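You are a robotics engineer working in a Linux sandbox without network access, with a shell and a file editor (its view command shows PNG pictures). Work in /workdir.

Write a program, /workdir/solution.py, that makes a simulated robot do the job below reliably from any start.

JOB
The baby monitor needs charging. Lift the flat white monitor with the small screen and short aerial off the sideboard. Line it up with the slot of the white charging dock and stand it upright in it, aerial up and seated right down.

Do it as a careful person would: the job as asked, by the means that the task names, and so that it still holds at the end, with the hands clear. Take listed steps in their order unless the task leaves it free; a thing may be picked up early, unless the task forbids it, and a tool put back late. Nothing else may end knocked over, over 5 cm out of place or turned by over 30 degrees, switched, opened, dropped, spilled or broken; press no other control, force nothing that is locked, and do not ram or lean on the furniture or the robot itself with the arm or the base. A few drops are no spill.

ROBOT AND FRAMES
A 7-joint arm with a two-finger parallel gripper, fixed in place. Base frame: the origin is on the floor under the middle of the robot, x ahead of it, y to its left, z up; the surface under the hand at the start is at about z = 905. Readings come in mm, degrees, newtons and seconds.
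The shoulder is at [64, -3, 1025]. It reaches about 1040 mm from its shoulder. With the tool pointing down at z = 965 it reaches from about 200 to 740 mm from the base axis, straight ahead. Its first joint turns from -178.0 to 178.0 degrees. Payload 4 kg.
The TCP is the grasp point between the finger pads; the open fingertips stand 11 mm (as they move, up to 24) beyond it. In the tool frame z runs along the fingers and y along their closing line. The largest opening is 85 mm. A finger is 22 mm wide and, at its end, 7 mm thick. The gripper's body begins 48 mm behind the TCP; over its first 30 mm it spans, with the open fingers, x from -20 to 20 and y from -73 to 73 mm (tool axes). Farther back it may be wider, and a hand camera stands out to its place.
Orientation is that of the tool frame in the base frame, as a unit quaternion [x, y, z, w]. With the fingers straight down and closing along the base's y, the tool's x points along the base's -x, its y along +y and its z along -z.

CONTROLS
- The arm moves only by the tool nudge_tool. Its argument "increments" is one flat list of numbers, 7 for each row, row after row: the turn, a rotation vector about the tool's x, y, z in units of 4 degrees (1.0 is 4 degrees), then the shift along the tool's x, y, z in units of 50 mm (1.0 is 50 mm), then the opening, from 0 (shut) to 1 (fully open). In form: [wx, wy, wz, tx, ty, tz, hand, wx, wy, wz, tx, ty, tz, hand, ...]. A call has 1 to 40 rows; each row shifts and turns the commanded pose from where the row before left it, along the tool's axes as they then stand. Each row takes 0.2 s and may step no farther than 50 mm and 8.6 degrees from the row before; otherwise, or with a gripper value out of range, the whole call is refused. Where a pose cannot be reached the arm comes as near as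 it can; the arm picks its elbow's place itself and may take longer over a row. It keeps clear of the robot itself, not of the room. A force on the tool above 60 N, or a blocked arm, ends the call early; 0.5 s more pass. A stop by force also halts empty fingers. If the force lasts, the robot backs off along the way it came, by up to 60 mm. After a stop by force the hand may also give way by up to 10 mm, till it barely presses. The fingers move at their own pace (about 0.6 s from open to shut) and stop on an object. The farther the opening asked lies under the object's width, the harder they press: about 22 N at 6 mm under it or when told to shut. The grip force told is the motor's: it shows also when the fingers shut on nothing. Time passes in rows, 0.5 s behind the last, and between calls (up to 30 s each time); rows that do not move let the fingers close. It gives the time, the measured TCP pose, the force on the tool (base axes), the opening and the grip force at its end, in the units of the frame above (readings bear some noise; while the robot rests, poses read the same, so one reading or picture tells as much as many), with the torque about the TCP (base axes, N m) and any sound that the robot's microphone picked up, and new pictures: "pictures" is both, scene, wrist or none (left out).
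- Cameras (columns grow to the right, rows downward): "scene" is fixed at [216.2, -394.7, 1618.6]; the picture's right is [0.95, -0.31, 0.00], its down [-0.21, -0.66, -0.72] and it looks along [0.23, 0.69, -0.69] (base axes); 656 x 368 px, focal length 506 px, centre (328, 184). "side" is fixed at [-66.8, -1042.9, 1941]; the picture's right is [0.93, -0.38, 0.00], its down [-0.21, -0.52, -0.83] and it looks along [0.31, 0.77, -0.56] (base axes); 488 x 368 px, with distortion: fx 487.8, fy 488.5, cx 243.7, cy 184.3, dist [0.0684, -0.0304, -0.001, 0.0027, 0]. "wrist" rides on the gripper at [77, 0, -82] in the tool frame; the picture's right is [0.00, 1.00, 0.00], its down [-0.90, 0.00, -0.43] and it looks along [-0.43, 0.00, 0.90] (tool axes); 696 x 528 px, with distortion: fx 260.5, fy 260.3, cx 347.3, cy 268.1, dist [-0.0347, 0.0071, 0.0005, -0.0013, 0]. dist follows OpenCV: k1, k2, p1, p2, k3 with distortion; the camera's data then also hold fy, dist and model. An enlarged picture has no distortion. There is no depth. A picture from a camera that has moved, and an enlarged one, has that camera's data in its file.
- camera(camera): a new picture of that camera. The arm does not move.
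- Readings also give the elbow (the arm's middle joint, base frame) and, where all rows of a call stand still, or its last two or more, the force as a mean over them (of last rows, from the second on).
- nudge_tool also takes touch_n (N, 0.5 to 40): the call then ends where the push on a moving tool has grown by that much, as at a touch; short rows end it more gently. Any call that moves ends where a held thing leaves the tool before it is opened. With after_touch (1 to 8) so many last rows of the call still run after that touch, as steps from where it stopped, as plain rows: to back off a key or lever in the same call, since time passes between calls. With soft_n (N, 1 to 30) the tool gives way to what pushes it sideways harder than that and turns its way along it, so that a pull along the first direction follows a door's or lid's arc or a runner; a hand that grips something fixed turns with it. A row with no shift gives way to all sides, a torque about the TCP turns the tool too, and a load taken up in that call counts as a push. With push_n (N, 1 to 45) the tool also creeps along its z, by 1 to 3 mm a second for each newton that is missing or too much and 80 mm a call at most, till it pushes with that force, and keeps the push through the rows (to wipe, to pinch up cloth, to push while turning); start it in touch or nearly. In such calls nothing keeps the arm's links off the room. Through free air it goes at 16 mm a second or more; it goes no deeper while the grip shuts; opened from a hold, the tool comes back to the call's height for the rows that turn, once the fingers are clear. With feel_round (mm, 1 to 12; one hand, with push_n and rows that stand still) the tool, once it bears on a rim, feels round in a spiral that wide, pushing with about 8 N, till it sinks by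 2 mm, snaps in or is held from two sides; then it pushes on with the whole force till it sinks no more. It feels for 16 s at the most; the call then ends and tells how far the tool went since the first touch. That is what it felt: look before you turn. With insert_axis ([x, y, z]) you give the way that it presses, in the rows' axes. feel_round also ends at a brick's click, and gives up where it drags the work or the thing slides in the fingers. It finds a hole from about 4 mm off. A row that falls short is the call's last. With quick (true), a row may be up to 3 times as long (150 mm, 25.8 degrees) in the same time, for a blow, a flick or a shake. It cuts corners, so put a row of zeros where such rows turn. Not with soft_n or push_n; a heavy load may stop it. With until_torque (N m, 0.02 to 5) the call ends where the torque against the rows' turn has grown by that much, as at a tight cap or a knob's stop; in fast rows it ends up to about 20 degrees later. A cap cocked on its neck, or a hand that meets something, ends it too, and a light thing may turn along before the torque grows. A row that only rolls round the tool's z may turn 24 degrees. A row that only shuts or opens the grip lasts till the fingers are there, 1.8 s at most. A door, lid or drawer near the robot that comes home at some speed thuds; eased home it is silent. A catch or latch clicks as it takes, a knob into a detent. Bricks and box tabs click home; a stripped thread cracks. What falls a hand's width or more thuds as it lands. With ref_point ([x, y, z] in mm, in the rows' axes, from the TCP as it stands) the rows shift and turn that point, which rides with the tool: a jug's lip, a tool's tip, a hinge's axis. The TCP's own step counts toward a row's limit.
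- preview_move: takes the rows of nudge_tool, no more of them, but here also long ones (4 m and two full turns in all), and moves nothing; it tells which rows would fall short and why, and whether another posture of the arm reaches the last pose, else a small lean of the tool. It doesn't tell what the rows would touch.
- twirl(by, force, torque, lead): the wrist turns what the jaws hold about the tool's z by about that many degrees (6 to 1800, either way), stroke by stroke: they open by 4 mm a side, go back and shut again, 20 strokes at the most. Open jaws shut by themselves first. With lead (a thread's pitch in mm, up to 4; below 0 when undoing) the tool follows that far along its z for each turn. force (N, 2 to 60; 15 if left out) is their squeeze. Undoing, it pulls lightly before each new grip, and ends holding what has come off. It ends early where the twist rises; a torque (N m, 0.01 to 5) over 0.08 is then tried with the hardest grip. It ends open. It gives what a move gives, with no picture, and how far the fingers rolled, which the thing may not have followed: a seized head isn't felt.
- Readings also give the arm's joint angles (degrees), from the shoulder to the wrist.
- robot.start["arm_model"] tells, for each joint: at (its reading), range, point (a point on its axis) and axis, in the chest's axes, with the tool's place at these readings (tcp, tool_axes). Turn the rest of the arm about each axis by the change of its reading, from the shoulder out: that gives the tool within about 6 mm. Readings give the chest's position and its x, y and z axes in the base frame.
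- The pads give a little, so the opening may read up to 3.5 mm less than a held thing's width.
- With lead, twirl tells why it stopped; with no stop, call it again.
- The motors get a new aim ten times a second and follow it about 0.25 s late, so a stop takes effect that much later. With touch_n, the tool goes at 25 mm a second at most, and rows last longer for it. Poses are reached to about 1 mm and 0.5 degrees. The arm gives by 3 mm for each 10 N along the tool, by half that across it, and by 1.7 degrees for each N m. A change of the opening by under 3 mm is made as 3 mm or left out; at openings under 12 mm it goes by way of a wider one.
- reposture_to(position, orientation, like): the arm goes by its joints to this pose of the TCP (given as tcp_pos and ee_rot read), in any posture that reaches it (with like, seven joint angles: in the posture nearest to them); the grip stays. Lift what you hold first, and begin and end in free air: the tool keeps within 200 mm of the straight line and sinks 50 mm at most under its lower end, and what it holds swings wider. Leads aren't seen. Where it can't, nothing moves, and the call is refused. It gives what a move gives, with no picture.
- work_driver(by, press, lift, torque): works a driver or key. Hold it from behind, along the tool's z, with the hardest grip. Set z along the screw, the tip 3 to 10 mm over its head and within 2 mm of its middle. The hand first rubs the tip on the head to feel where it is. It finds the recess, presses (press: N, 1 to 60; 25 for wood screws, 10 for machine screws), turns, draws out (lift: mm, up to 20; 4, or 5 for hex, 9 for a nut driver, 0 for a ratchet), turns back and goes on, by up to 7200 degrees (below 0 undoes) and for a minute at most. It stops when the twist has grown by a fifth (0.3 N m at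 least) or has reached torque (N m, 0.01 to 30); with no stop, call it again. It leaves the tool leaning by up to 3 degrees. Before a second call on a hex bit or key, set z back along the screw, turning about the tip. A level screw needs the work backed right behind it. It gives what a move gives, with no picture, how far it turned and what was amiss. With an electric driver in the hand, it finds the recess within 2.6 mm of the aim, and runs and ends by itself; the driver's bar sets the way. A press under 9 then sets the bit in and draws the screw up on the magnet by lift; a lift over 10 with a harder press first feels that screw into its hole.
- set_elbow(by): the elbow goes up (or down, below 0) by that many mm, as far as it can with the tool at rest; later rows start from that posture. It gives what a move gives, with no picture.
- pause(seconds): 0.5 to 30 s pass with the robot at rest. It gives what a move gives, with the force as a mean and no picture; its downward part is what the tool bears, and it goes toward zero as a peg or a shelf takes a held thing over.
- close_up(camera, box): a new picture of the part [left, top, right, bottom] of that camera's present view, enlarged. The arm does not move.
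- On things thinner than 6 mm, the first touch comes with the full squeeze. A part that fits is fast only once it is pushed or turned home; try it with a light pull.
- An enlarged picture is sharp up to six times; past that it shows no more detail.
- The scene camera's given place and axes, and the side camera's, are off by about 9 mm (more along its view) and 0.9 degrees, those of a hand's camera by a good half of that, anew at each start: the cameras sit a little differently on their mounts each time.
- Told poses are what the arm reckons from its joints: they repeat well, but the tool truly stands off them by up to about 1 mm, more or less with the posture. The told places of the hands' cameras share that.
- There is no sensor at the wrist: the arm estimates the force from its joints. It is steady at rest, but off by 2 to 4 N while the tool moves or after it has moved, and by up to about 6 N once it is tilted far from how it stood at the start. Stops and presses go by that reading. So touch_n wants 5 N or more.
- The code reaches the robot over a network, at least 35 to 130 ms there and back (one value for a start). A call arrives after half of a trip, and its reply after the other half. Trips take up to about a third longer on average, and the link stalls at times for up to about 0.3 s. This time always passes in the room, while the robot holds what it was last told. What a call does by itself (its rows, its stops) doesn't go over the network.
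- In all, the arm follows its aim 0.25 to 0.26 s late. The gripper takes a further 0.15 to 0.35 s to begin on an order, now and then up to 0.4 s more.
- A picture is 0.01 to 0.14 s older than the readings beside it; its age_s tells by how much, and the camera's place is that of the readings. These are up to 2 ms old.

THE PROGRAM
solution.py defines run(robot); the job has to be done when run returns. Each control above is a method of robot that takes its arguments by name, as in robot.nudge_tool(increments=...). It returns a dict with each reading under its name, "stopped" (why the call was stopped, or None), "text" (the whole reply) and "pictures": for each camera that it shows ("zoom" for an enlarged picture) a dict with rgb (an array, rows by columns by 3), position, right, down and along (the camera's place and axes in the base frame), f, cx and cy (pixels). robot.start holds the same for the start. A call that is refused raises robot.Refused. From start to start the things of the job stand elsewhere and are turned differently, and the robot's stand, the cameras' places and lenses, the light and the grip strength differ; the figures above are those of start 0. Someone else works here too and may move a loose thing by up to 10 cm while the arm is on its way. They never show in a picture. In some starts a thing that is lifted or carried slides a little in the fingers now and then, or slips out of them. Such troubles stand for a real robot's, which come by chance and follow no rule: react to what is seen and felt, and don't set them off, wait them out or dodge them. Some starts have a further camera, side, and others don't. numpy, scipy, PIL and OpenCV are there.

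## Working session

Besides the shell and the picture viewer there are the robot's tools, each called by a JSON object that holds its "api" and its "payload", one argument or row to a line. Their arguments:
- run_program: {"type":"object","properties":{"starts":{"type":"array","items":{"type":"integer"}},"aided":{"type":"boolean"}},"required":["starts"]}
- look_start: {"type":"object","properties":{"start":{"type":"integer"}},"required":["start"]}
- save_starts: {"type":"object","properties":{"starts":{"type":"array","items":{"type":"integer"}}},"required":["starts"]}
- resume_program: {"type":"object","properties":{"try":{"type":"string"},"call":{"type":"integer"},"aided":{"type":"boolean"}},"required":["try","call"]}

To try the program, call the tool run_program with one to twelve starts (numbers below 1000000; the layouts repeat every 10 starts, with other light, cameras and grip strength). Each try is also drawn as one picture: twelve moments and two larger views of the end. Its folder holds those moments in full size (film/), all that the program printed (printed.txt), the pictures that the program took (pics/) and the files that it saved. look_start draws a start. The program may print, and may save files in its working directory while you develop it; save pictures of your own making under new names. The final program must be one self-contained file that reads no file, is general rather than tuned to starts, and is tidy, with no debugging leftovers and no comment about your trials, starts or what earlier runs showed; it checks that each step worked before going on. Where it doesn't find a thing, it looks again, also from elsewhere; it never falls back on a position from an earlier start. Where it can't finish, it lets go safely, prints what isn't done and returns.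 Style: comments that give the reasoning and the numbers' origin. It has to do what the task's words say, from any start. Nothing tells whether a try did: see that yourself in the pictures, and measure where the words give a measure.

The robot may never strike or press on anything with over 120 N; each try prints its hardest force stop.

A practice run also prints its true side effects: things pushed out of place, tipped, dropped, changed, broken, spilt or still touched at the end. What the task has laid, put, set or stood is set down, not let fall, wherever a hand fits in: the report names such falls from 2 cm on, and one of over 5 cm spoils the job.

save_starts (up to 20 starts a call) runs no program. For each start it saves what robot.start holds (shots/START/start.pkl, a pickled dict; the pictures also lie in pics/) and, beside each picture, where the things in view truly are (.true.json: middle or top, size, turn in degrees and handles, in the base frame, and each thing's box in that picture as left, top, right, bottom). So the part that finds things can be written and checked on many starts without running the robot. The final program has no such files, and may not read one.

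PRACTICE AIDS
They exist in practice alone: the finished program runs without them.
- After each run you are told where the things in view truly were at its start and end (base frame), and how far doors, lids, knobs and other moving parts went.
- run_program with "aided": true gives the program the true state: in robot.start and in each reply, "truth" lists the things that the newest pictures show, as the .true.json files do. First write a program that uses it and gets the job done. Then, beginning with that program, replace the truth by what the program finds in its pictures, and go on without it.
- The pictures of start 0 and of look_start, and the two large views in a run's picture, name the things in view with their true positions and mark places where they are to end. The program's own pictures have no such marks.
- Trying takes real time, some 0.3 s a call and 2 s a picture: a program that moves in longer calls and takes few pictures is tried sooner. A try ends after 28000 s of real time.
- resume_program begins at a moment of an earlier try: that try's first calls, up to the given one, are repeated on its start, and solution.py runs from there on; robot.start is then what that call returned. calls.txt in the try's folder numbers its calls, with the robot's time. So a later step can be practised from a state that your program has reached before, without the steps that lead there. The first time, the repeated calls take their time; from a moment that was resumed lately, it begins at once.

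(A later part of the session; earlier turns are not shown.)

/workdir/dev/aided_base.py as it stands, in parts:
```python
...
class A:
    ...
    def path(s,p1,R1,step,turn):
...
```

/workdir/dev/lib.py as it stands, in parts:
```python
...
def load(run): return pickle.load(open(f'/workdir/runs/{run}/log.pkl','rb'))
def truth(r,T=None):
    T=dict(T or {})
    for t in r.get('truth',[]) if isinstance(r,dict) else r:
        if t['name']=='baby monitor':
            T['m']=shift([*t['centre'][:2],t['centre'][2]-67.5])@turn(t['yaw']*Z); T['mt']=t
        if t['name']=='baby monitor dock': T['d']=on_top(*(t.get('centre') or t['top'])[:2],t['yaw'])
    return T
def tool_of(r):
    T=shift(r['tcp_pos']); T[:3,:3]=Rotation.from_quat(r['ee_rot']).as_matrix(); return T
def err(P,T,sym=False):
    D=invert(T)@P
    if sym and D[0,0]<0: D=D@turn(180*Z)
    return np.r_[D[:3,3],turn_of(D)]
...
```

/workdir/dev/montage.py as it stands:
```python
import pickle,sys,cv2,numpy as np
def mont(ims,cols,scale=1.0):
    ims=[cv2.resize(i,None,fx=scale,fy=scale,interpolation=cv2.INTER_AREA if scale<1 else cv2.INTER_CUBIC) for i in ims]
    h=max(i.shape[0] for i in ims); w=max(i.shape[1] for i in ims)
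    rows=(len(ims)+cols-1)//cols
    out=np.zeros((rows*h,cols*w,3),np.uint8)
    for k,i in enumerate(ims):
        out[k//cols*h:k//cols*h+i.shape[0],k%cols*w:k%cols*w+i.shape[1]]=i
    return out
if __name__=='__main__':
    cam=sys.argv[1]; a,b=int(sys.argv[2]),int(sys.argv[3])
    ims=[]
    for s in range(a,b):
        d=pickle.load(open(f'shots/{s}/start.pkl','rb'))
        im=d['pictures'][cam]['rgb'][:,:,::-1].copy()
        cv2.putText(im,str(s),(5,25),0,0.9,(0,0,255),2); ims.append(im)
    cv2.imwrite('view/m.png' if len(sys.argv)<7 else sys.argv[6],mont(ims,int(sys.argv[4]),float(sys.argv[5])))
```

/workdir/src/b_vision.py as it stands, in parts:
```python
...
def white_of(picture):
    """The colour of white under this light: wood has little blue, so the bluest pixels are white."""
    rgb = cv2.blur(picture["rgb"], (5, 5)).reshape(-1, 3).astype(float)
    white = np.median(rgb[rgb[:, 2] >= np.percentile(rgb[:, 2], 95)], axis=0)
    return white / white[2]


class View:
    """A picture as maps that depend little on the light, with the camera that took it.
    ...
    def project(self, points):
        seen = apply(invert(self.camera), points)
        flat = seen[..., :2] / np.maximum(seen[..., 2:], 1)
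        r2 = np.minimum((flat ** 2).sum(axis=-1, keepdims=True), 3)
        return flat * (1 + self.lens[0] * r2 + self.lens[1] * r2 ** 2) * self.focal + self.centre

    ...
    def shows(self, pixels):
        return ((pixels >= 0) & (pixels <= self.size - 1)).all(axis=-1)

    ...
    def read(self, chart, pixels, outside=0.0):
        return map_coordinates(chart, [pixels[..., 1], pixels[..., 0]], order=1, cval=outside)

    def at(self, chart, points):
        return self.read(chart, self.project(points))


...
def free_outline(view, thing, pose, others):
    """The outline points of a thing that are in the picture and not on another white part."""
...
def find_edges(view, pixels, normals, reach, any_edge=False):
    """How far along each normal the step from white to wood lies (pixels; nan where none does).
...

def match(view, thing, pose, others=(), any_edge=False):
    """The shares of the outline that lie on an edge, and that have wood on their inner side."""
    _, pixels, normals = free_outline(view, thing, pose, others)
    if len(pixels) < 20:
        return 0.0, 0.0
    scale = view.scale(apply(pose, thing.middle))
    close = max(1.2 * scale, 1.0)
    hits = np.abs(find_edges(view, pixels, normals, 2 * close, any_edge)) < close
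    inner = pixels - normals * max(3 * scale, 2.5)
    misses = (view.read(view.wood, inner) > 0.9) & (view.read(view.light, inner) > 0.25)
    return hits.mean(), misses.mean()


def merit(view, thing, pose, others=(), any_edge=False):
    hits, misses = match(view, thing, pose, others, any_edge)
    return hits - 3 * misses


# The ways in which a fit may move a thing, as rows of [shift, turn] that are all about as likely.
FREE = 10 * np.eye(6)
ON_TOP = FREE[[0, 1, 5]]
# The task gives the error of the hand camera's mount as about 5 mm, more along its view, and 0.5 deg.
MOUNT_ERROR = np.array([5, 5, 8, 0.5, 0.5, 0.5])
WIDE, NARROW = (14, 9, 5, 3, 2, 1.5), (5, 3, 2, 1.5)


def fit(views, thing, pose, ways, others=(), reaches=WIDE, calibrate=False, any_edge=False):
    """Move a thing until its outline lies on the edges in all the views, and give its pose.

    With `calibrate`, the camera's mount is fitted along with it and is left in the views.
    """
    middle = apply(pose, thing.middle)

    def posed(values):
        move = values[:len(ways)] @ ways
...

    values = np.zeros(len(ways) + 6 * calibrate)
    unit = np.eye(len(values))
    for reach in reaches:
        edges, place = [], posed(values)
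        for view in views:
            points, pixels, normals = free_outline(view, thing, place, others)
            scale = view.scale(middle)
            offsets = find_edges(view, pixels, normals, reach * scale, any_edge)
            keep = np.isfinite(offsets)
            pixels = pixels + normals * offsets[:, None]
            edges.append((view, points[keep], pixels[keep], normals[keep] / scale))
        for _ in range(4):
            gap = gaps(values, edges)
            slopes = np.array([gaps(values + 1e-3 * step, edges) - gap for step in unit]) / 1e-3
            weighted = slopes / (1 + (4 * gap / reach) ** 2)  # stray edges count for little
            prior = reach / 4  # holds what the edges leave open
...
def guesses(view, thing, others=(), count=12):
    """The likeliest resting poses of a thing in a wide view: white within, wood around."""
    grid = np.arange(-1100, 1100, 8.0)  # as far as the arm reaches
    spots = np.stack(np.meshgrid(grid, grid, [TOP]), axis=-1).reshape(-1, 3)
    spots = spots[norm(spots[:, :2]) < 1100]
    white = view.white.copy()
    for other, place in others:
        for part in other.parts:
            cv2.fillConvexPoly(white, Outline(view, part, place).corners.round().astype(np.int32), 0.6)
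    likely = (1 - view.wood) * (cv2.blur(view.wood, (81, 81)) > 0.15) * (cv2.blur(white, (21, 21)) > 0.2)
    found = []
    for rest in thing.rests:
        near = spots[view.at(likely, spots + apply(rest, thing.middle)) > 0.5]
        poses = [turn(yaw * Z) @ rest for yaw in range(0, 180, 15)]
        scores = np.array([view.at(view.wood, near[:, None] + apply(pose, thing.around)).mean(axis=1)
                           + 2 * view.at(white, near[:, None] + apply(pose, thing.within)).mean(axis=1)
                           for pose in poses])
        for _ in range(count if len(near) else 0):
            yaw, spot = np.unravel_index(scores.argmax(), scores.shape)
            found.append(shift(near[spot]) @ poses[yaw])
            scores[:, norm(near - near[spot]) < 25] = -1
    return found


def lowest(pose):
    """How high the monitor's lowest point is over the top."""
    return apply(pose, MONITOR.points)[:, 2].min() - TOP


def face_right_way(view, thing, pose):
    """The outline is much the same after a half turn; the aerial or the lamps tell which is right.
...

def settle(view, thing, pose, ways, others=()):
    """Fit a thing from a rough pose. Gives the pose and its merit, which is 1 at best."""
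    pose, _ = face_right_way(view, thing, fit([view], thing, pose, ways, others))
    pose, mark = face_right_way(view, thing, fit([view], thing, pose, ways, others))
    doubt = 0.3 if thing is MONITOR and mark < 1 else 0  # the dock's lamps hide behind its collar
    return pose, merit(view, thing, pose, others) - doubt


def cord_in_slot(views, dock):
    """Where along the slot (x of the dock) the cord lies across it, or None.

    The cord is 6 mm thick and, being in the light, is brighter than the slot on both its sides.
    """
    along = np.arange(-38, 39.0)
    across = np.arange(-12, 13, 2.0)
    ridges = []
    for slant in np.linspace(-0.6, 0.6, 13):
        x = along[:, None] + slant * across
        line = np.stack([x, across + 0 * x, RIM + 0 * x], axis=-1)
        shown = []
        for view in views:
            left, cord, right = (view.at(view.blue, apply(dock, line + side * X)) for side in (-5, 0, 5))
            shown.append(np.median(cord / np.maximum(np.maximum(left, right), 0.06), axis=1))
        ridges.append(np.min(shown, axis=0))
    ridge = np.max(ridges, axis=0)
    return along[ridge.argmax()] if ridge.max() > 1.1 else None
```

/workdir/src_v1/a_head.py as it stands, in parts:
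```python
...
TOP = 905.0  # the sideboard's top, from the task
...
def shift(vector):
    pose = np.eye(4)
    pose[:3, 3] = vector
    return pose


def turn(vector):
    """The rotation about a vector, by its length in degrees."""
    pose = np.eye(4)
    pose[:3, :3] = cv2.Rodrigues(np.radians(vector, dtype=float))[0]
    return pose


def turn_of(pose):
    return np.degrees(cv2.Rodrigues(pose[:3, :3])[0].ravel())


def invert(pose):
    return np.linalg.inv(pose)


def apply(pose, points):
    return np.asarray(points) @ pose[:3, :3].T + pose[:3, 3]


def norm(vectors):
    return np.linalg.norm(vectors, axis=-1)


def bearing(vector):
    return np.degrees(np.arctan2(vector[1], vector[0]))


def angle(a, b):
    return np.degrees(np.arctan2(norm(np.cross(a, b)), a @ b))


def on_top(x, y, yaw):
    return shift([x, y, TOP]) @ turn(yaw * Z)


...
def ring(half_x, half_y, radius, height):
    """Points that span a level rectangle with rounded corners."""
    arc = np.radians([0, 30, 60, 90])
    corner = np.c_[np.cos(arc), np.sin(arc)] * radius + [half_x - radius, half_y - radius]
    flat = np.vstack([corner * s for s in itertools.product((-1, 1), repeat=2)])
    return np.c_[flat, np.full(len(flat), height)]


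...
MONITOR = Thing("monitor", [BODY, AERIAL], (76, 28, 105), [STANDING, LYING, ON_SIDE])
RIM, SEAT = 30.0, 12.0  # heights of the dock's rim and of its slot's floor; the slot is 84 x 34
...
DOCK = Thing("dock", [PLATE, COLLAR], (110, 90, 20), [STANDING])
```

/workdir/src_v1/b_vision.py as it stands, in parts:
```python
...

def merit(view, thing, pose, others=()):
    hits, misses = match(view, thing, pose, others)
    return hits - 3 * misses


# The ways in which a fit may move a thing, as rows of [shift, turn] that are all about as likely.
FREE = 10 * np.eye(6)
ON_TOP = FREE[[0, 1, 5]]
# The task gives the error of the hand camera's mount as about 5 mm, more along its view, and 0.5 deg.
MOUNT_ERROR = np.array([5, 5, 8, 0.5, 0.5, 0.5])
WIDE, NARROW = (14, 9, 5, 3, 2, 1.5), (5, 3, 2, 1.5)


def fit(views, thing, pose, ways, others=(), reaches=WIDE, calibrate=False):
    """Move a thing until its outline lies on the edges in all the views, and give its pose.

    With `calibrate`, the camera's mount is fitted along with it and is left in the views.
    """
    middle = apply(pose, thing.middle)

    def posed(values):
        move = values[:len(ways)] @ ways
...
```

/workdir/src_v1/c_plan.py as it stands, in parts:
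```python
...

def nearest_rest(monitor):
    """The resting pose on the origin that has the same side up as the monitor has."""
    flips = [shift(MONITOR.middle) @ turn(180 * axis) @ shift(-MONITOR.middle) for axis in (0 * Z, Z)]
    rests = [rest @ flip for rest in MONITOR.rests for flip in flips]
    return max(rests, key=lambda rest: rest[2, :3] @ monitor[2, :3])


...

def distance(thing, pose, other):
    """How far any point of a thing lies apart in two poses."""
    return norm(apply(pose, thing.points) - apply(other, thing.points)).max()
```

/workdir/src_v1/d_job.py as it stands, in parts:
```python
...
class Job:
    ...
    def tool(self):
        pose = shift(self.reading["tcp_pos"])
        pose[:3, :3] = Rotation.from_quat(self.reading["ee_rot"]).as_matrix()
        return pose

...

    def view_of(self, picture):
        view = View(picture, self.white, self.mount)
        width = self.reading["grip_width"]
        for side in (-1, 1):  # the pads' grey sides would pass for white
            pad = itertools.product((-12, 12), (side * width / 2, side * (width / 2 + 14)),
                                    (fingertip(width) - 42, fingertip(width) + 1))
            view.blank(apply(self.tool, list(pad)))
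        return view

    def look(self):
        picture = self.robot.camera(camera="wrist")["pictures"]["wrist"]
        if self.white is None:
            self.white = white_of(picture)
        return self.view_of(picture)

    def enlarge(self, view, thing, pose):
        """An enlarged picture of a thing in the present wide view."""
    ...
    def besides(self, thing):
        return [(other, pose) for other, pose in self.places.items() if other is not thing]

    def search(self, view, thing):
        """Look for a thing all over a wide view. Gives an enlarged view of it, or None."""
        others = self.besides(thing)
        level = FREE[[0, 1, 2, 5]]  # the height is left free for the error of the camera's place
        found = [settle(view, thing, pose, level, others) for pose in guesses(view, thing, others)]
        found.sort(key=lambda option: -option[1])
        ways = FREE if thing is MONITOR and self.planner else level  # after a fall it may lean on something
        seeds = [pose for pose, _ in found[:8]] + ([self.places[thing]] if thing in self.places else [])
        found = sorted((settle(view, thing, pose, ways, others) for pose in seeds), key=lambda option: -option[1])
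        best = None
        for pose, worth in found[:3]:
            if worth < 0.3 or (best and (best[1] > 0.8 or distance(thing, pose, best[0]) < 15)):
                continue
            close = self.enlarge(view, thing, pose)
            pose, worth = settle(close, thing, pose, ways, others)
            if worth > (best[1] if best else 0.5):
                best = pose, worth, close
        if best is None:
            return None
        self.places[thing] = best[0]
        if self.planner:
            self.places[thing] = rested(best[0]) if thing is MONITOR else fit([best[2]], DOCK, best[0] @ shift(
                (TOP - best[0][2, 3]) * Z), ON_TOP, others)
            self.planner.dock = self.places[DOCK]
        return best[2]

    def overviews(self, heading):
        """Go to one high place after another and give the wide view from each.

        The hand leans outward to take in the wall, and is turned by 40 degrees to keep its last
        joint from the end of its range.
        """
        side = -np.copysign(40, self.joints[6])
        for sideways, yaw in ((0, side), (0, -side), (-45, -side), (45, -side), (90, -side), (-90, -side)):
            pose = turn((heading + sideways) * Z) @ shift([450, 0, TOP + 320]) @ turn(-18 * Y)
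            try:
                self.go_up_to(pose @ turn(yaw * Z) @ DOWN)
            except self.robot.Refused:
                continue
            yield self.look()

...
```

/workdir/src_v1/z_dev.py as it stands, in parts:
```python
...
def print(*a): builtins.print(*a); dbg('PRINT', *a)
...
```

View /workdir/view/a.png

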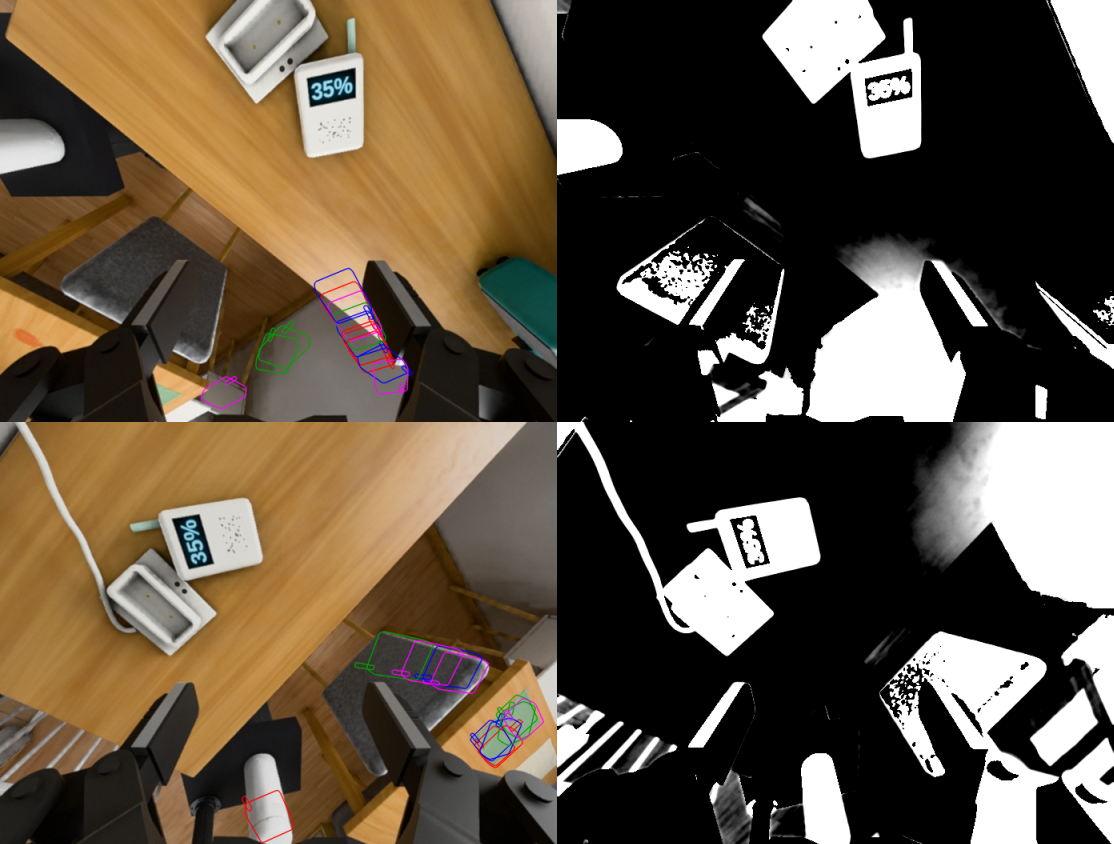

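```bash
cd /workdir; cat > dev/data.py <<'EOF'
exec(open('/workdir/dev/lib.py').read())
def view_of(r,last,key):
    j=Job.__new__(Job); j.white,j.mount,j.reading=r['white'] if r['white'] is not None else white_of(r['pictures'][key]),r['mount'],last
    return j.view_of(r['pictures'][key])
def pics(pat,want):
    for d in sorted(glob.glob('/workdir/runs/'+pat)):
        run=d.split('/')[-1]
        if not os.path.exists(d+'/log.pkl'): continue
        log=load(run); last=None; T={}
        for i,r in enumerate(log):
            if 'tcp_pos' in r: last=r
            T=truth(r,T)
            if i and r.get('pictures') and want(r['tag']): yield f'{run}:{i}',r,last,T,log,i
EOF
cat > dev/t_cool.py <<'EOF'
exec(open('/workdir/dev/data.py').read())
for name,r,last,T,log,i in pics('01[23]*',lambda t:t.startswith('locate') and not t.endswith('enlarge') or t=='calibrate/view_closely'):
    if T['mt']['tilt']>1 or ('start4' in name and i>30) or not r['mount'][:3,3].any(): continue
    v=view_of(r,last,'wrist'); P=T['m']; others=[(DOCK,T['d'])]
    if not v.shows(v.project(apply(P,MONITOR.points))).all(): continue
    P=fit([v],MONITOR,P,ON_TOP,others,(2,1.5,1),any_edge=True)
    st=apply(P,np.linspace([28,0,110],[28,0,132],12)); bo=apply(P,np.linspace([-25,0,104],[15,0,104],12))
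    print(f"{name:16s} z={P[2,3]-TOP:3.0f} aerial cool {np.median(v.at(v.cool,st)):.2f} warm {np.median(v.at(v.warm,st)):.2f} body cool {np.median(v.at(v.cool,bo)):.2f} warm {np.median(v.at(v.warm,bo)):.2f}",np.array(match(v,MONITOR,P,others)),np.array(match(v,MONITOR,P,others,True)),np.array(match(v,MONITOR,P,(),True)),err(P,T['m'])[[0,1,5]])
EOF
python3 dev/t_cool.py
```

```text
012_start2:25    z= -0 aerial cool 0.14 warm -0.08 body cool 0.01 warm -0.02 [0.97 0.  ] [0.97 0.  ] [0.97 0.  ] [ 0.63 -0.08 -0.21]
012_start2:47    z= 12 aerial cool 0.13 warm -0.05 body cool 0.01 warm -0.02 [1. 0.] [1. 0.] [0.76 0.  ] [ 1.19 -0.73  1.02]
013_start0:27    z= -0 aerial cool 0.15 warm -0.07 body cool 0.01 warm -0.02 [0.95 0.  ] [0.95 0.  ] [0.95 0.  ] [-0.07  1.52 -0.28]
013_start0:52    z= 12 aerial cool 0.14 warm -0.05 body cool 0.01 warm -0.00 [0.69 0.  ] [0.84 0.  ] [0.57 0.  ] [-1.77  0.46 -0.77]
013_start0:71    z= -0 aerial cool 0.16 warm -0.09 body cool 0.01 warm -0.00 [0.85 0.  ] [0.85 0.  ] [0.85 0.  ] [-0.21  0.93  0.92]
013_start0:93    z= 12 aerial cool 0.14 warm -0.03 body cool 0.01 warm 0.00 [0.9 0. ] [0.91 0.  ] [0.78 0.  ] [ 0.78  2.2  -1.04]
013_start3:27    z= -0 aerial cool 0.15 warm -0.09 body cool 0.01 warm -0.01 [0.96 0.  ] [0.96 0.  ] [0.96 0.  ] [-1.23 -0.2  -1.09]
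013_start3:41    z= -0 aerial cool 0.15 warm -0.08 body cool 0.01 warm -0.01 [0.86 0.  ] [0.86 0.  ] [0.86 0.  ] [-1.51 -0.08 -0.37]
013_start3:55    z= -0 aerial cool 0.16 warm -0.09 body cool 0.02 warm -0.01 [0.9 0. ] [0.9 0. ] [0.9 0. ] [-1.89 -0.4  -0.  ]
013_start3:69    z= -0 aerial cool 0.16 warm -0.09 body cool 0.02 warm -0.01 [1. 0.] [1. 0.] [1. 0.] [-1.8   0.03  0.07]
013_start3:83    z= -0 aerial cool 0.17 warm -0.13 body cool 0.01 warm -0.01 [0.69 0.  ] [0.69 0.  ] [0.69 0.  ] [ 1.07 -0.03  0.01]
013_start3:97    z= -0 aerial cool 0.16 warm -0.10 body cool 0.01 warm -0.01 [0.89 0.  ] [0.89 0.  ] [0.89 0.  ] [-1.89 -0.06  0.11]
013_start3:111   z= -0 aerial cool 0.16 warm -0.09 body cool 0.01 warm -0.01 [1. 0.] [1. 0.] [1. 0.] [-1.74 -0.41  0.04]
013_start3:129   z= -0 aerial cool 0.16 warm -0.09 body cool 0.01 warm -0.01 [1. 0.] [1. 0.] [1. 0.] [-0.46 -1.69  0.  ]
013_start3:151   z= 12 aerial cool 0.15 warm -0.08 body cool 0.01 warm -0.01 [0.27 0.  ] [0.84 0.  ] [0.68 0.  ] [-0.92 -2.24 -0.25]
013_start3:153   z= 12 aerial cool 0.16 warm -0.10 body cool 0.01 warm -0.01 [0.76 0.  ] [0.83 0.  ] [0.81 0.  ] [ 0.13  1.17 -0.62]
013_start4:18    z= -0 aerial cool 0.14 warm -0.07 body cool 0.02 warm -0.03 [1. 0.] [1. 0.] [1. 0.] [-0.92  0.96 -0.45]
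013_start4:27    z= -0 aerial cool 0.15 warm -0.07 body cool 0.02 warm -0.03 [1. 0.] [1. 0.] [1. 0.] [-0.87  0.92 -0.49]
013_start5:37    z= 12 aerial cool 0.17 warm -0.11 body cool 0.01 warm -0.02 [1. 0.] [1. 0.] [0.81 0.  ] [ 0.02 -0.18  0.17]
013_start6:27    z= -0 aerial cool 0.14 warm -0.08 body cool 0.02 warm -0.01 [0.86 0.  ] [0.86 0.  ] [0.86 0.  ] [ 0.9   0.13 -0.78]
013_start6:49    z= 12 aerial cool 0.14 warm -0.08 body cool 0.01 warm -0.01 [1. 0.] [1. 0.] [0.76 0.  ] [ 0.09 -0.25  0.53]
013_start7:40    z= 12 aerial cool 0.16 warm -0.09 body cool 0.02 warm -0.02 [0.73 0.  ] [0.91 0.  ] [0.78 0.  ] [-0.38 -0.08 -0.39]
013_start7:48    z= 12 aerial cool 0.16 warm -0.10 body cool 0.02 warm -0.02 [0.72 0.  ] [0.83 0.  ] [0.8 0. ] [-0.4  -0.65 -0.35]
013_start7:50    z= 12 aerial cool 0.18 warm -0.14 body cool 0.02 warm -0.03 [0.97 0.  ] [0.97 0.  ] [0.5 0. ] [-0.41  1.47 -4.05]
013_start7:58    z= 12 aerial cool 0.16 warm -0.10 body cool 0.02 warm -0.03 [0.74 0.  ] [0.83 0.  ] [0.82 0.  ] [ 0.12 -0.4  -0.31]
013_start7:60    z= 12 aerial cool 0.17 warm -0.11 body cool 0.02 warm -0.02 [0.8 0. ] [0.89 0.  ] [0.86 0.  ] [-0.2  -0.97 -0.15]
013_start7:62    z= 12 aerial cool 0.15 warm -0.08 body cool 0.02 warm -0.02 [1. 0.] [1. 0.] [0.89 0.  ] [-0.5  -1.33 -0.63]
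013_start8:37    z= 12 aerial cool 0.15 warm -0.07 body cool 0.00 warm 0.01 [0.96 0.  ] [0.98 0.  ] [0.74 0.  ] [-1.04  0.9   0.77]
013_start9:44    z= -0 aerial cool 0.16 warm -0.11 body cool 0.03 warm -0.05 [0.7 0. ] [0.7 0. ] [0.7 0. ] [-0.28  0.34 -0.05]
013_start9:67    z= 12 aerial cool 0.16 warm -0.11 body cool 0.03 warm -0.05 [0.69 0.  ] [0.77 0.  ] [0.7 0. ] [ 1.21 -1.28  0.37]
```

```bash
cd /workdir; python3 - <<'EOF'
p='/workdir/src/b_vision.py'; s=open(p).read()
a=s.index('def match('); b=s.index('# The ways in which a fit')
s=s[:a]+'''def merit(view, thing, pose, others=()):
    """The share of the outline that lies on an edge, less thrice the share with wood on its inner side."""
    _, pixels, normals = free_outline(view, thing, pose, others)
    if len(pixels) < 20:
        return 0.0
    scale = view.scale(apply(pose, thing.middle))
    close = max(1.2 * scale, 1.0)
    hits = np.abs(find_edges(view, pixels, normals, 2 * close, any_edge=True)) < close
    inner = pixels - normals * max(3 * scale, 2.5)
    misses = (view.read(view.wood, inner) > 0.9) & (view.read(view.light, inner) > 0.25)
    return hits.mean() - 3 * misses.mean()


'''+s[b:]
s=s.replace("ON_TOP = FREE[[0, 1, 5]]\n","ON_TOP = FREE[[0, 1, 5]]\nLEVEL = FREE[[0, 1, 2, 5]]  # the height is left free for the error of the camera's place\n")
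s=s.replace("WIDE, NARROW = (14, 9, 5, 3, 2, 1.5), (5, 3, 2, 1.5)","WIDE, NARROW = (14, 9, 5, 3, 2, 1.5), (3, 2, 1.5, 1)  # how far off edges are sought, round by round")
s=s.replace("reaches=WIDE, calibrate=False, any_edge=False):","reaches=WIDE, calibrate=False):")
s=s.replace("find_edges(view, pixels, normals, reach * scale, any_edge)","find_edges(view, pixels, normals, reach * scale, any_edge=reach <= 3)")
s=s.replace('''    likely = (1 - view.wood) * (cv2.blur(view.wood, (81, 81)) > 0.15) * (cv2.blur(white, (21, 21)) > 0.2)
    found = []
    for rest in thing.rests:
        near = spots[view.at(likely, spots + apply(rest, thing.middle)) > 0.5]
''','''    likely = (1 - view.wood) * (cv2.blur(white, (21, 21)) > 0.2)
    found = []
    for rest in thing.rests:
        near = spots[view.at(likely, spots + apply(rest, thing.middle)) > 0.5]
        near = near[view.at(view.wood, near[:, None] + ring(85, 85, 85, 0)).mean(axis=1) > 0.25]
''')
a=s.index('def settle('); b=s.index('def cord_in_slot')
s=s[:a]+'''def settle(view, thing, pose, ways, others=()):
    """Fit a thing from a rough pose. Gives the pose and its merit, which is 1 at best."""
    found = []
    for reaches in (NARROW, WIDE, WIDE):
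        pose, mark = face_right_way(view, thing, fit([view], thing, pose, ways, others, reaches))
        doubt = 0.3 if thing is MONITOR and mark < 1 else 0  # the dock's lamps hide behind its collar
        found.append((pose, merit(view, thing, pose, others) - doubt))
    return max(found, key=lambda option: option[1])


def nearest_rest(monitor):
    """The resting pose on the origin that has the same side up as the monitor has."""
    flips = [shift(MONITOR.middle) @ turn(180 * axis) @ shift(-MONITOR.middle) for axis in (0 * Z, Z)]
    rests = [rest @ flip for rest in MONITOR.rests for flip in flips]
    return max(rests, key=lambda rest: rest[2, :3] @ monitor[2, :3])


def rested(monitor):
    """The monitor laid flat on the top under it."""
    rest = nearest_rest(monitor)
    return on_top(*apply(monitor, MONITOR.middle)[:2], bearing((monitor @ invert(rest))[:3, 0])) @ rest


def measure(view, thing, pose, others):
    """As `settle`, for a camera whose mount is known: a thing is taken to rest flat on the top or
    in the slot, unless it fits clearly better leaning on something."""
    if thing is DOCK:
        return settle(view, thing, on_top(*pose[:2, 3], bearing(pose[:3, 0])), ON_TOP, others)
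    flat = rested(pose)
    if flat[2, 2] > 0.9 and any(norm((flat - dock)[:2, 3]) < 20 for _, dock in others):
        flat = shift(SEAT * Z) @ flat
    flat, loose = settle(view, thing, flat, ON_TOP, others), settle(view, thing, pose, FREE, others)
    return loose if loose[1] > flat[1] + 0.1 and -3 < lowest(loose[0]) < RIM + 3 else flat


def in_fingers(view, tool, before):
    """The held monitor's pose and its merit. It can slide and swing between the pads."""
    x, y, z = tool[:3, :3].T
    ways = np.array([np.r_[10 * x, 0 * y], np.r_[10 * z, 0 * y], np.r_[0 * y, 10 * y], np.r_[0.3 * y, 0 * y]])
    across = np.cross(y, Z)
    seeds = [shift(tool[:3, 3]) @ turn(swing * y) @ shift(aside * across - down * Z - tool[:3, 3]) @ before
             for down in (0, 4, 8, 13, 19, 26, 34, 43, 53) for aside in (0, -3, 3, -7, 7, -12, 12)
             for swing in (0, -3, 3, -6, 6, -10, 10, -15, 15, -22, 22, -30, 30, -40, 40)]
    seeds.sort(key=lambda pose: -merit(view, MONITOR, pose))
    poses = [fit([view], MONITOR, pose, ways, reaches=NARROW) for pose in [before] + seeds[:12]]
    merits = np.array([merit(view, MONITOR, pose) for pose in poses])
    best = merits.argmax() if merits.max() > merits[0] + 0.05 else 0  # a change has to be plain
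    return poses[best], merits[best]


'''+s[b:]
open(p,'w').write(s)
p='/workdir/src/c_plan.py'; s=open(p).read()
a=s.index('def nearest_rest('); b=s.index('def distance(')
s=s[:a]+s[b:]
open(p,'w').write(s)

p='/workdir/src/d_job.py'; s=open(p).read()
a=s.index('    def view_of('); b=s.index('    def look(')
s=s[:a]+'''    def view_of(self, picture):
        return View(picture, self.white, self.mount)

'''+s[b:]
a=s.index('    def search('); b=s.index('    def overviews(')
s=s[:a]+'''    def search(self, view, thing):
        """Look for a thing all over a wide view. Gives an enlarged view of it, or None."""
        others = self.besides(thing)

        def fitted(view, pose):
            if self.planner:
                return measure(view, thing, pose, others)
            return settle(view, thing, pose, LEVEL, others)

        found = by_merit(settle(view, thing, pose, LEVEL, others) for pose in guesses(view, thing, others))
        seeds = [pose for pose, _ in found[:6]] + [pose for other, pose in self.places.items() if other is thing]
        best = None
        for pose, worth in by_merit(fitted(view, pose) for pose in seeds)[:3]:
            if worth < 0.4 or (best and (best[1] > 0.85 or distance(thing, pose, best[0]) < 15)):
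                continue
            close = self.enlarge(view, thing, pose)
            pose, worth = fitted(close, pose)
            if worth > (best[1] if best else 0.6):
                best = pose, worth, close
        if best is None:
            return None
        self.places[thing] = best[0]
        if self.planner:
            self.planner.dock = self.places[DOCK]
        return best[2]

'''+s[b:]
open(p,'w').write(s)
p='/workdir/src/b_vision.py'; s=open(p).read()
s=s.replace("    return max(found, key=lambda option: option[1])\n","    return by_merit(found)[0]\n")
s=s.replace("def settle(",'''def by_merit(found):
    return sorted(found, key=lambda option: -option[1])


def settle(''')
open(p,'w').write(s)
EOF
cat > dev/t_hold.py <<'EOF'
exec(open('/workdir/dev/data.py').read())
est=None;cur=None
for name,r,last,T,log,i in pics(sys.argv[1],lambda t:t.endswith('check_hold')):
    j=max(k for k in range(i) if log[k]['tag']=='pick/set_fingers')
    if cur!=(name.split(':')[0],j): cur=(name.split(':')[0],j); g=invert(log[j]['places']['monitor'])@tool_of(log[j])
    t=T['mt']; tool=tool_of(last); before=tool@invert(g); v=view_of(r,last,'wrist')
    t0=time.time(); P,w=in_fingers(v,tool,before); g=invert(P)@tool
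    c=apply(P,[0,0,67.5]); e=tool[:3,:3].T@(c-t['centre'])
    if norm(e)>3 or w<.55 or len(sys.argv)>2: print(f"{name:16s} err {e} tilt {angle(P[:3,2],Z):5.1f}/{t['tilt']:2.0f} foot {lowest(P):5.1f}/{t['foot_top_z'][0]-905:3.0f} merit {w:.2f} moved {distance(MONITOR,P,before):5.1f} {time.time()-t0:.1f}s")
EOF
cat > dev/t_track.py <<'EOF'
exec(open('/workdir/dev/data.py').read())
for name,r,last,T,log,i in pics(sys.argv[1],lambda t:t.endswith('track')):
    if 'start4' in name and i>30: continue
    v=view_of(r,last,'wrist'); pl=r['places']
    th=MONITOR if r['tag']=='pick/track' else DOCK
    if th is MONITOR and (T['mt']['tilt']>1 or norm((pl['monitor']-T['m'])[:3,3])>8): continue
    before=pl[th.name]; others=[(o,pl[o.name]) for o in (MONITOR,DOCK) if o is not th]; tr=T['m' if th is MONITOR else 'd']
    fits=[fit([v],th,before,ON_TOP,others,x) for x in (NARROW,WIDE)]
    w=[merit(v,th,p,others) for p in [before]+fits]
    e=[err(p,tr,True)[[0,1,5]] for p in [before]+fits]
    if np.abs(e[1]).max()>2 or w[1]<.55 or w[2]>w[1]+.1: print(f"{name:15s} {r['tag']:13s}",np.array(w),*e)
EOF
python3 dev/t_hold.py '01[23]*' & python3 dev/t_track.py '01[23]*' > /tmp/tr.txt; wait; cat /tmp/tr.txt; nproc
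```

```text
013_start0:65    err [ 6.17 -0.91 -7.76] tilt   4.9/ 2 foot  51.1/ 45 merit 0.46 moved   6.6 0.8s
013_start3:123   err [ 2.85 -0.99 -0.04] tilt   0.9/ 0 foot   5.3/  7 merit 0.76 moved  45.1 0.8s
013_start3:141   err [ 2.77 -1.21  0.95] tilt   0.6/ 0 foot  47.7/ 49 merit 0.67 moved   2.2 0.8s
013_start3:143   err [ 3.03 -1.35  0.12] tilt   0.1/ 0 foot  48.6/ 50 merit 0.66 moved   0.6 0.8s
013_start3:15   pick/track    [0.9  0.89 0.91] [-1.79 -0.27  0.75] [-3.14 -0.4   0.22] [-2.99 -0.39  0.21]
013_start3:18   pick/track    [0.73 0.73 0.73] [-2.59 -0.32  0.36] [-2.14 -0.66 -0.47] [-2.08 -0.64 -0.42]
013_start3:31   pick/track    [0.38 0.87 0.91] [-0.82 -0.66 -0.26] [-3.69  0.59 -0.11] [-3.16  0.55 -0.02]
013_start3:33   pick/track    [0.88 0.88 0.88] [-3.19  0.54 -0.02] [-3.07  0.24 -0.09] [-3.02  0.22 -0.16]
013_start3:36   pick/track    [0.72 0.72 0.72] [-2.96  0.14 -0.34] [-2.45  0.26  0.02] [-2.41  0.24 -0.01]
013_start3:45   pick/track    [0.85 0.79 0.82] [-1.18 -0.5  -0.18] [-2.68 -0.21 -0.62] [-2.71 -0.24 -0.52]
013_start3:47   pick/track    [0.79 0.79 0.79] [-2.69 -0.11 -0.24] [-2.52  0.09  0.16] [-2.56 -0.08 -0.12]
013_start3:50   pick/track    [0.61 0.63 0.63] [-2.57  0.    0.02] [-2.27 -0.23  0.26] [-2.24 -0.24  0.24]
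013_start3:57   track         [0.61 0.63 0.79] [-0.2   1.05  0.24] [-0.4   0.19  0.07] [-0.41 -0.33 -0.12]
013_start3:59   pick/track    [0.93 0.93 0.93] [-1.48 -0.74  0.21] [-2.35 -0.41  0.22] [-2.3  -0.49  0.33]
013_start3:61   pick/track    [0.88 0.88 0.88] [-2.3  -0.46  0.39] [-3.05 -0.35  0.1 ] [-2.97 -0.35  0.11]
013_start3:64   pick/track    [0.73 0.68 0.73] [-2.94 -0.41 -0.04] [-2.07 -0.48 -0.52] [-2.03 -0.43 -0.37]
013_start3:89   pick/track    [0.79 0.79 0.79] [-1.98  0.36 -0.02] [-2.59 -0.16 -0.56] [-2.57 -0.13 -0.48]
013_start3:101  pick/track    [0.92 0.9  0.92] [-1.32 -0.19  0.24] [-2.48  0.19  0.09] [-2.68  0.09  0.28]
013_start3:103  pick/track    [0.88 0.88 0.88] [-2.69  0.09  0.3 ] [-2.85 -0.03  0.31] [-2.83 -0.04  0.26]
013_start3:106  pick/track    [0.71 0.69 0.69] [-2.82 -0.12  0.08] [-2.16  0.32  0.63] [-2.61 -3.62 -7.45]
013_start3:115  pick/track    [0.97 0.99 1.  ] [-1.32 -0.59  0.13] [-3.54 -0.54  0.27] [-3.36 -0.56  0.22]
013_start3:117  pick/track    [0.95 0.93 0.94] [-3.36 -0.56  0.22] [-3.83 -0.75  0.15] [-3.73 -0.76  0.14]
013_start3:120  pick/track    [0.79 0.73 0.73] [-3.7  -0.75  0.16] [-2.5  -0.94 -0.52] [-2.48 -0.95 -0.53]
013_start3:133  pick/track    [0.45 0.99 1.  ] [-0.19 -1.36  0.43] [-2.05 -0.36  0.33] [-2.1  -0.44  0.39]
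013_start3:135  pick/track    [0.88 0.82 0.84] [-2.1  -0.44  0.39] [-3.28 -0.68  0.51] [-3.2  -0.68  0.51]
013_start3:138  pick/track    [0.67 0.68 0.68] [-3.21 -0.66  0.55] [-2.31 -0.84 -0.08] [-2.29 -0.82 -0.04]
013_start4:15   pick/track    [0.7  0.66 0.66] [-0.24  0.37 -1.1 ] [-0.48  1.36 -2.51] [-0.48  1.2  -2.65]
013_start4:20   track         [0.49 0.78 0.78] [ 0.27 -0.53 -0.78] [-2.37 -1.15  0.35] [-2.31 -1.12  0.39]
013_start4:22   pick/track    [0.7  0.82 0.82] [ 0.33  0.6  -0.33] [-0.62  2.01 -0.61] [-0.62  2.06 -0.59]
013_start4:29   track         [0.77 0.81 0.82] [-2.38 -1.13  0.38] [-2.58 -1.7   0.36] [-2.6  -1.72  0.37]
2
```

```bash
cd /workdir; cat > dev/t_cal.py <<'EOF'
exec(open('/workdir/dev/data.py').read())
for d in sorted(glob.glob('/workdir/runs/'+sys.argv[1])):
    run=d.split('/')[-1]; log=load(run)
    cal=[i for i,r in enumerate(log) if r['tag']=='calibrate/enlarge']
    far=[i for i,r in enumerate(log) if r['tag']=='survey/search/enlarge'][-1:]
    tr=[i for i,r in enumerate(log) if r['tag']=='pick/track'][:3]
    T=truth(log[cal[0]],truth(log[3])); white=log[cal[0]]['white']
    for use in (cal,far+cal):
        V=[View(log[i]['pictures']['zoom'],white,np.eye(4)) for i in use]
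        p=log[cal[-1]]['places']['dock']; others=[(MONITOR,log[cal[0]]['places']['monitor'])]
        p=fit(V,DOCK,p,ON_TOP,others,calibrate=True); M=V[0].mount
        out=[]
        for i in tr:
            v=View(log[i]['pictures']['wrist'],white,M); t=truth(log[i],T)['m']
            out.append(err(fit([v],MONITOR,t,ON_TOP,[(DOCK,p)],NARROW),t)[[0,1]])
        print(run,len(use),M[:3,3],turn_of(M),'dock',err(p,T['d'],True)[[0,1,5]],np.array([merit(v,DOCK,p,others) for v in V]).min().round(2),'mon',*out)
EOF
python3 dev/t_cal.py '01[23]*'
```

```text
012_start2 2 [-4.7  -0.5  -0.81] [-0.23 -0.27 -0.08] dock [ 0.58 -0.08  0.25] 1.0 mon [0.33 0.22] [0.43 0.62] [0.3  0.24]
012_start2 3 [-4.32 -1.25 -1.1 ] [-0.41 -0.25 -0.55] dock [ 0.62 -0.12  0.72] 1.0 mon [0.27 0.61] [0.23 1.05] [-0.19  1.04]
013_start0 2 [-2.4   4.7   2.03] [-0.06  0.26  0.15] dock [ 0.65  0.79 -0.48] 1.0 mon [-0.2   0.87] [-0.88  1.02] [-0.52  0.64]
013_start0 3 [-3.57  3.77  1.74] [-0.29  0.73 -0.64] dock [0.56 0.76 0.45] 0.99 mon [-0.2   1.13] [-1.09  1.3 ] [-0.92  0.85]
013_start1 2 [-0.21 -0.64 11.95] [ 0.05 -0.55 -0.26] dock [-0.19 -0.5   0.63] 0.96 mon [-0.25  0.45] [-0.15  0.1 ] [0.44 0.24]
013_start1 3 [-0.67 -2.1  11.68] [-0.28 -0.46 -0.2 ] dock [-0.16 -0.49  0.59] 0.95 mon [-0.44  0.27] [-0.56 -0.14] [-0.3   0.17]
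013_start3 2 [ 0.08 -4.13  4.32] [-0.39 -0.49 -0.04] dock [ 0.49 -0.65 -0.13] 1.0 mon [-1.63 -0.34] [-3.41 -0.19] [-2.77 -0.17]
013_start3 3 [-0.47 -1.86  4.86] [ 0.12 -0.37 -0.07] dock [ 0.54 -0.75 -0.16] 1.0 mon [-1.34 -0.55] [-2.37 -0.43] [-1.55 -0.53]
013_start4 2 [-1.09 -5.36  8.76] [-0.36  0.24  0.53] dock [ 0.27 -0.53 -0.78] 0.93 mon [-0.25 -0.14] [-0.43  0.82] [-0.59  1.42]
013_start4 3 [-0.07 -3.01  9.07] [ 0.14  0.15 -0.01] dock [ 0.27 -0.58 -0.27] 0.92 mon [-0.07  0.27] [ 0.41 -0.43] [-0.39  1.74]
013_start5 2 [ 7.24  1.76 -3.54] [0.25 0.26 0.04] dock [-0.67  0.2  -0.5 ] 0.96 mon [-1.09 -1.56] [-1.01 -1.34] [-1.1 -1.5]
013_start5 3 [ 6.82  1.32 -3.75] [ 0.15  0.44 -0.35] dock [-0.69  0.26 -0.07] 0.96 mon [-1.09 -1.42] [-1.07 -1.17] [-1.3  -1.33]
013_start6 2 [-3.76  0.74 -2.79] [-0.1  -0.48 -0.19] dock [ 0.3  -0.06  0.6 ] 0.96 mon [-0.07  0.94] [0.14 0.05] [0.03 0.44]
013_start6 3 [-2.85 -1.27 -3.24] [-0.56 -0.66 -0.36] dock [ 0.29 -0.13  0.69] 0.93 mon [0.25 0.12] [0.66 0.38] [0.22 1.17]
013_start7 2 [ 2.11 -7.17  6.36] [ 0.17 -0.1  -0.07] dock [-0.22 -0.25 -0.09] 0.93 mon [0.13 0.23] [ 0.15 -0.1 ] [-0.12 -0.42]
013_start7 3 [ 2.3  -6.57  6.26] [ 0.3  -0.   -0.78] dock [-0.23 -0.35  0.62] 0.93 mon [0.08 0.34] [0.15 0.51] [0.26 0.54]
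013_start8 2 [ 5.15  7.8  -1.18] [-0.15 -0.25 -0.16] dock [-0.04  0.77  0.24] 0.96 mon [ 0.22 -0.62] [ 0.06 -0.59] [ 0.16 -0.19]
013_start8 3 [ 5.15  7.8  -1.18] [-0.15 -0.25 -0.16] dock [-0.04  0.77  0.24] 0.0 mon [ 0.22 -0.62] [ 0.06 -0.59] [ 0.16 -0.19]
013_start9 2 [-1.52 -0.75  4.25] [ 0.03 -0.08 -0.02] dock [-0.01 -0.5   0.19] 0.96 mon [-1.14  0.7 ] [-0.88  0.48] [-1.03  0.45]
013_start9 3 [-2.47 -2.01  4.01] [-0.26  0.29 -0.71] dock [ 0.   -0.54  0.97] 0.94 mon [-1.16  0.84] [-1.11  0.65] [-1.67  0.61]
```

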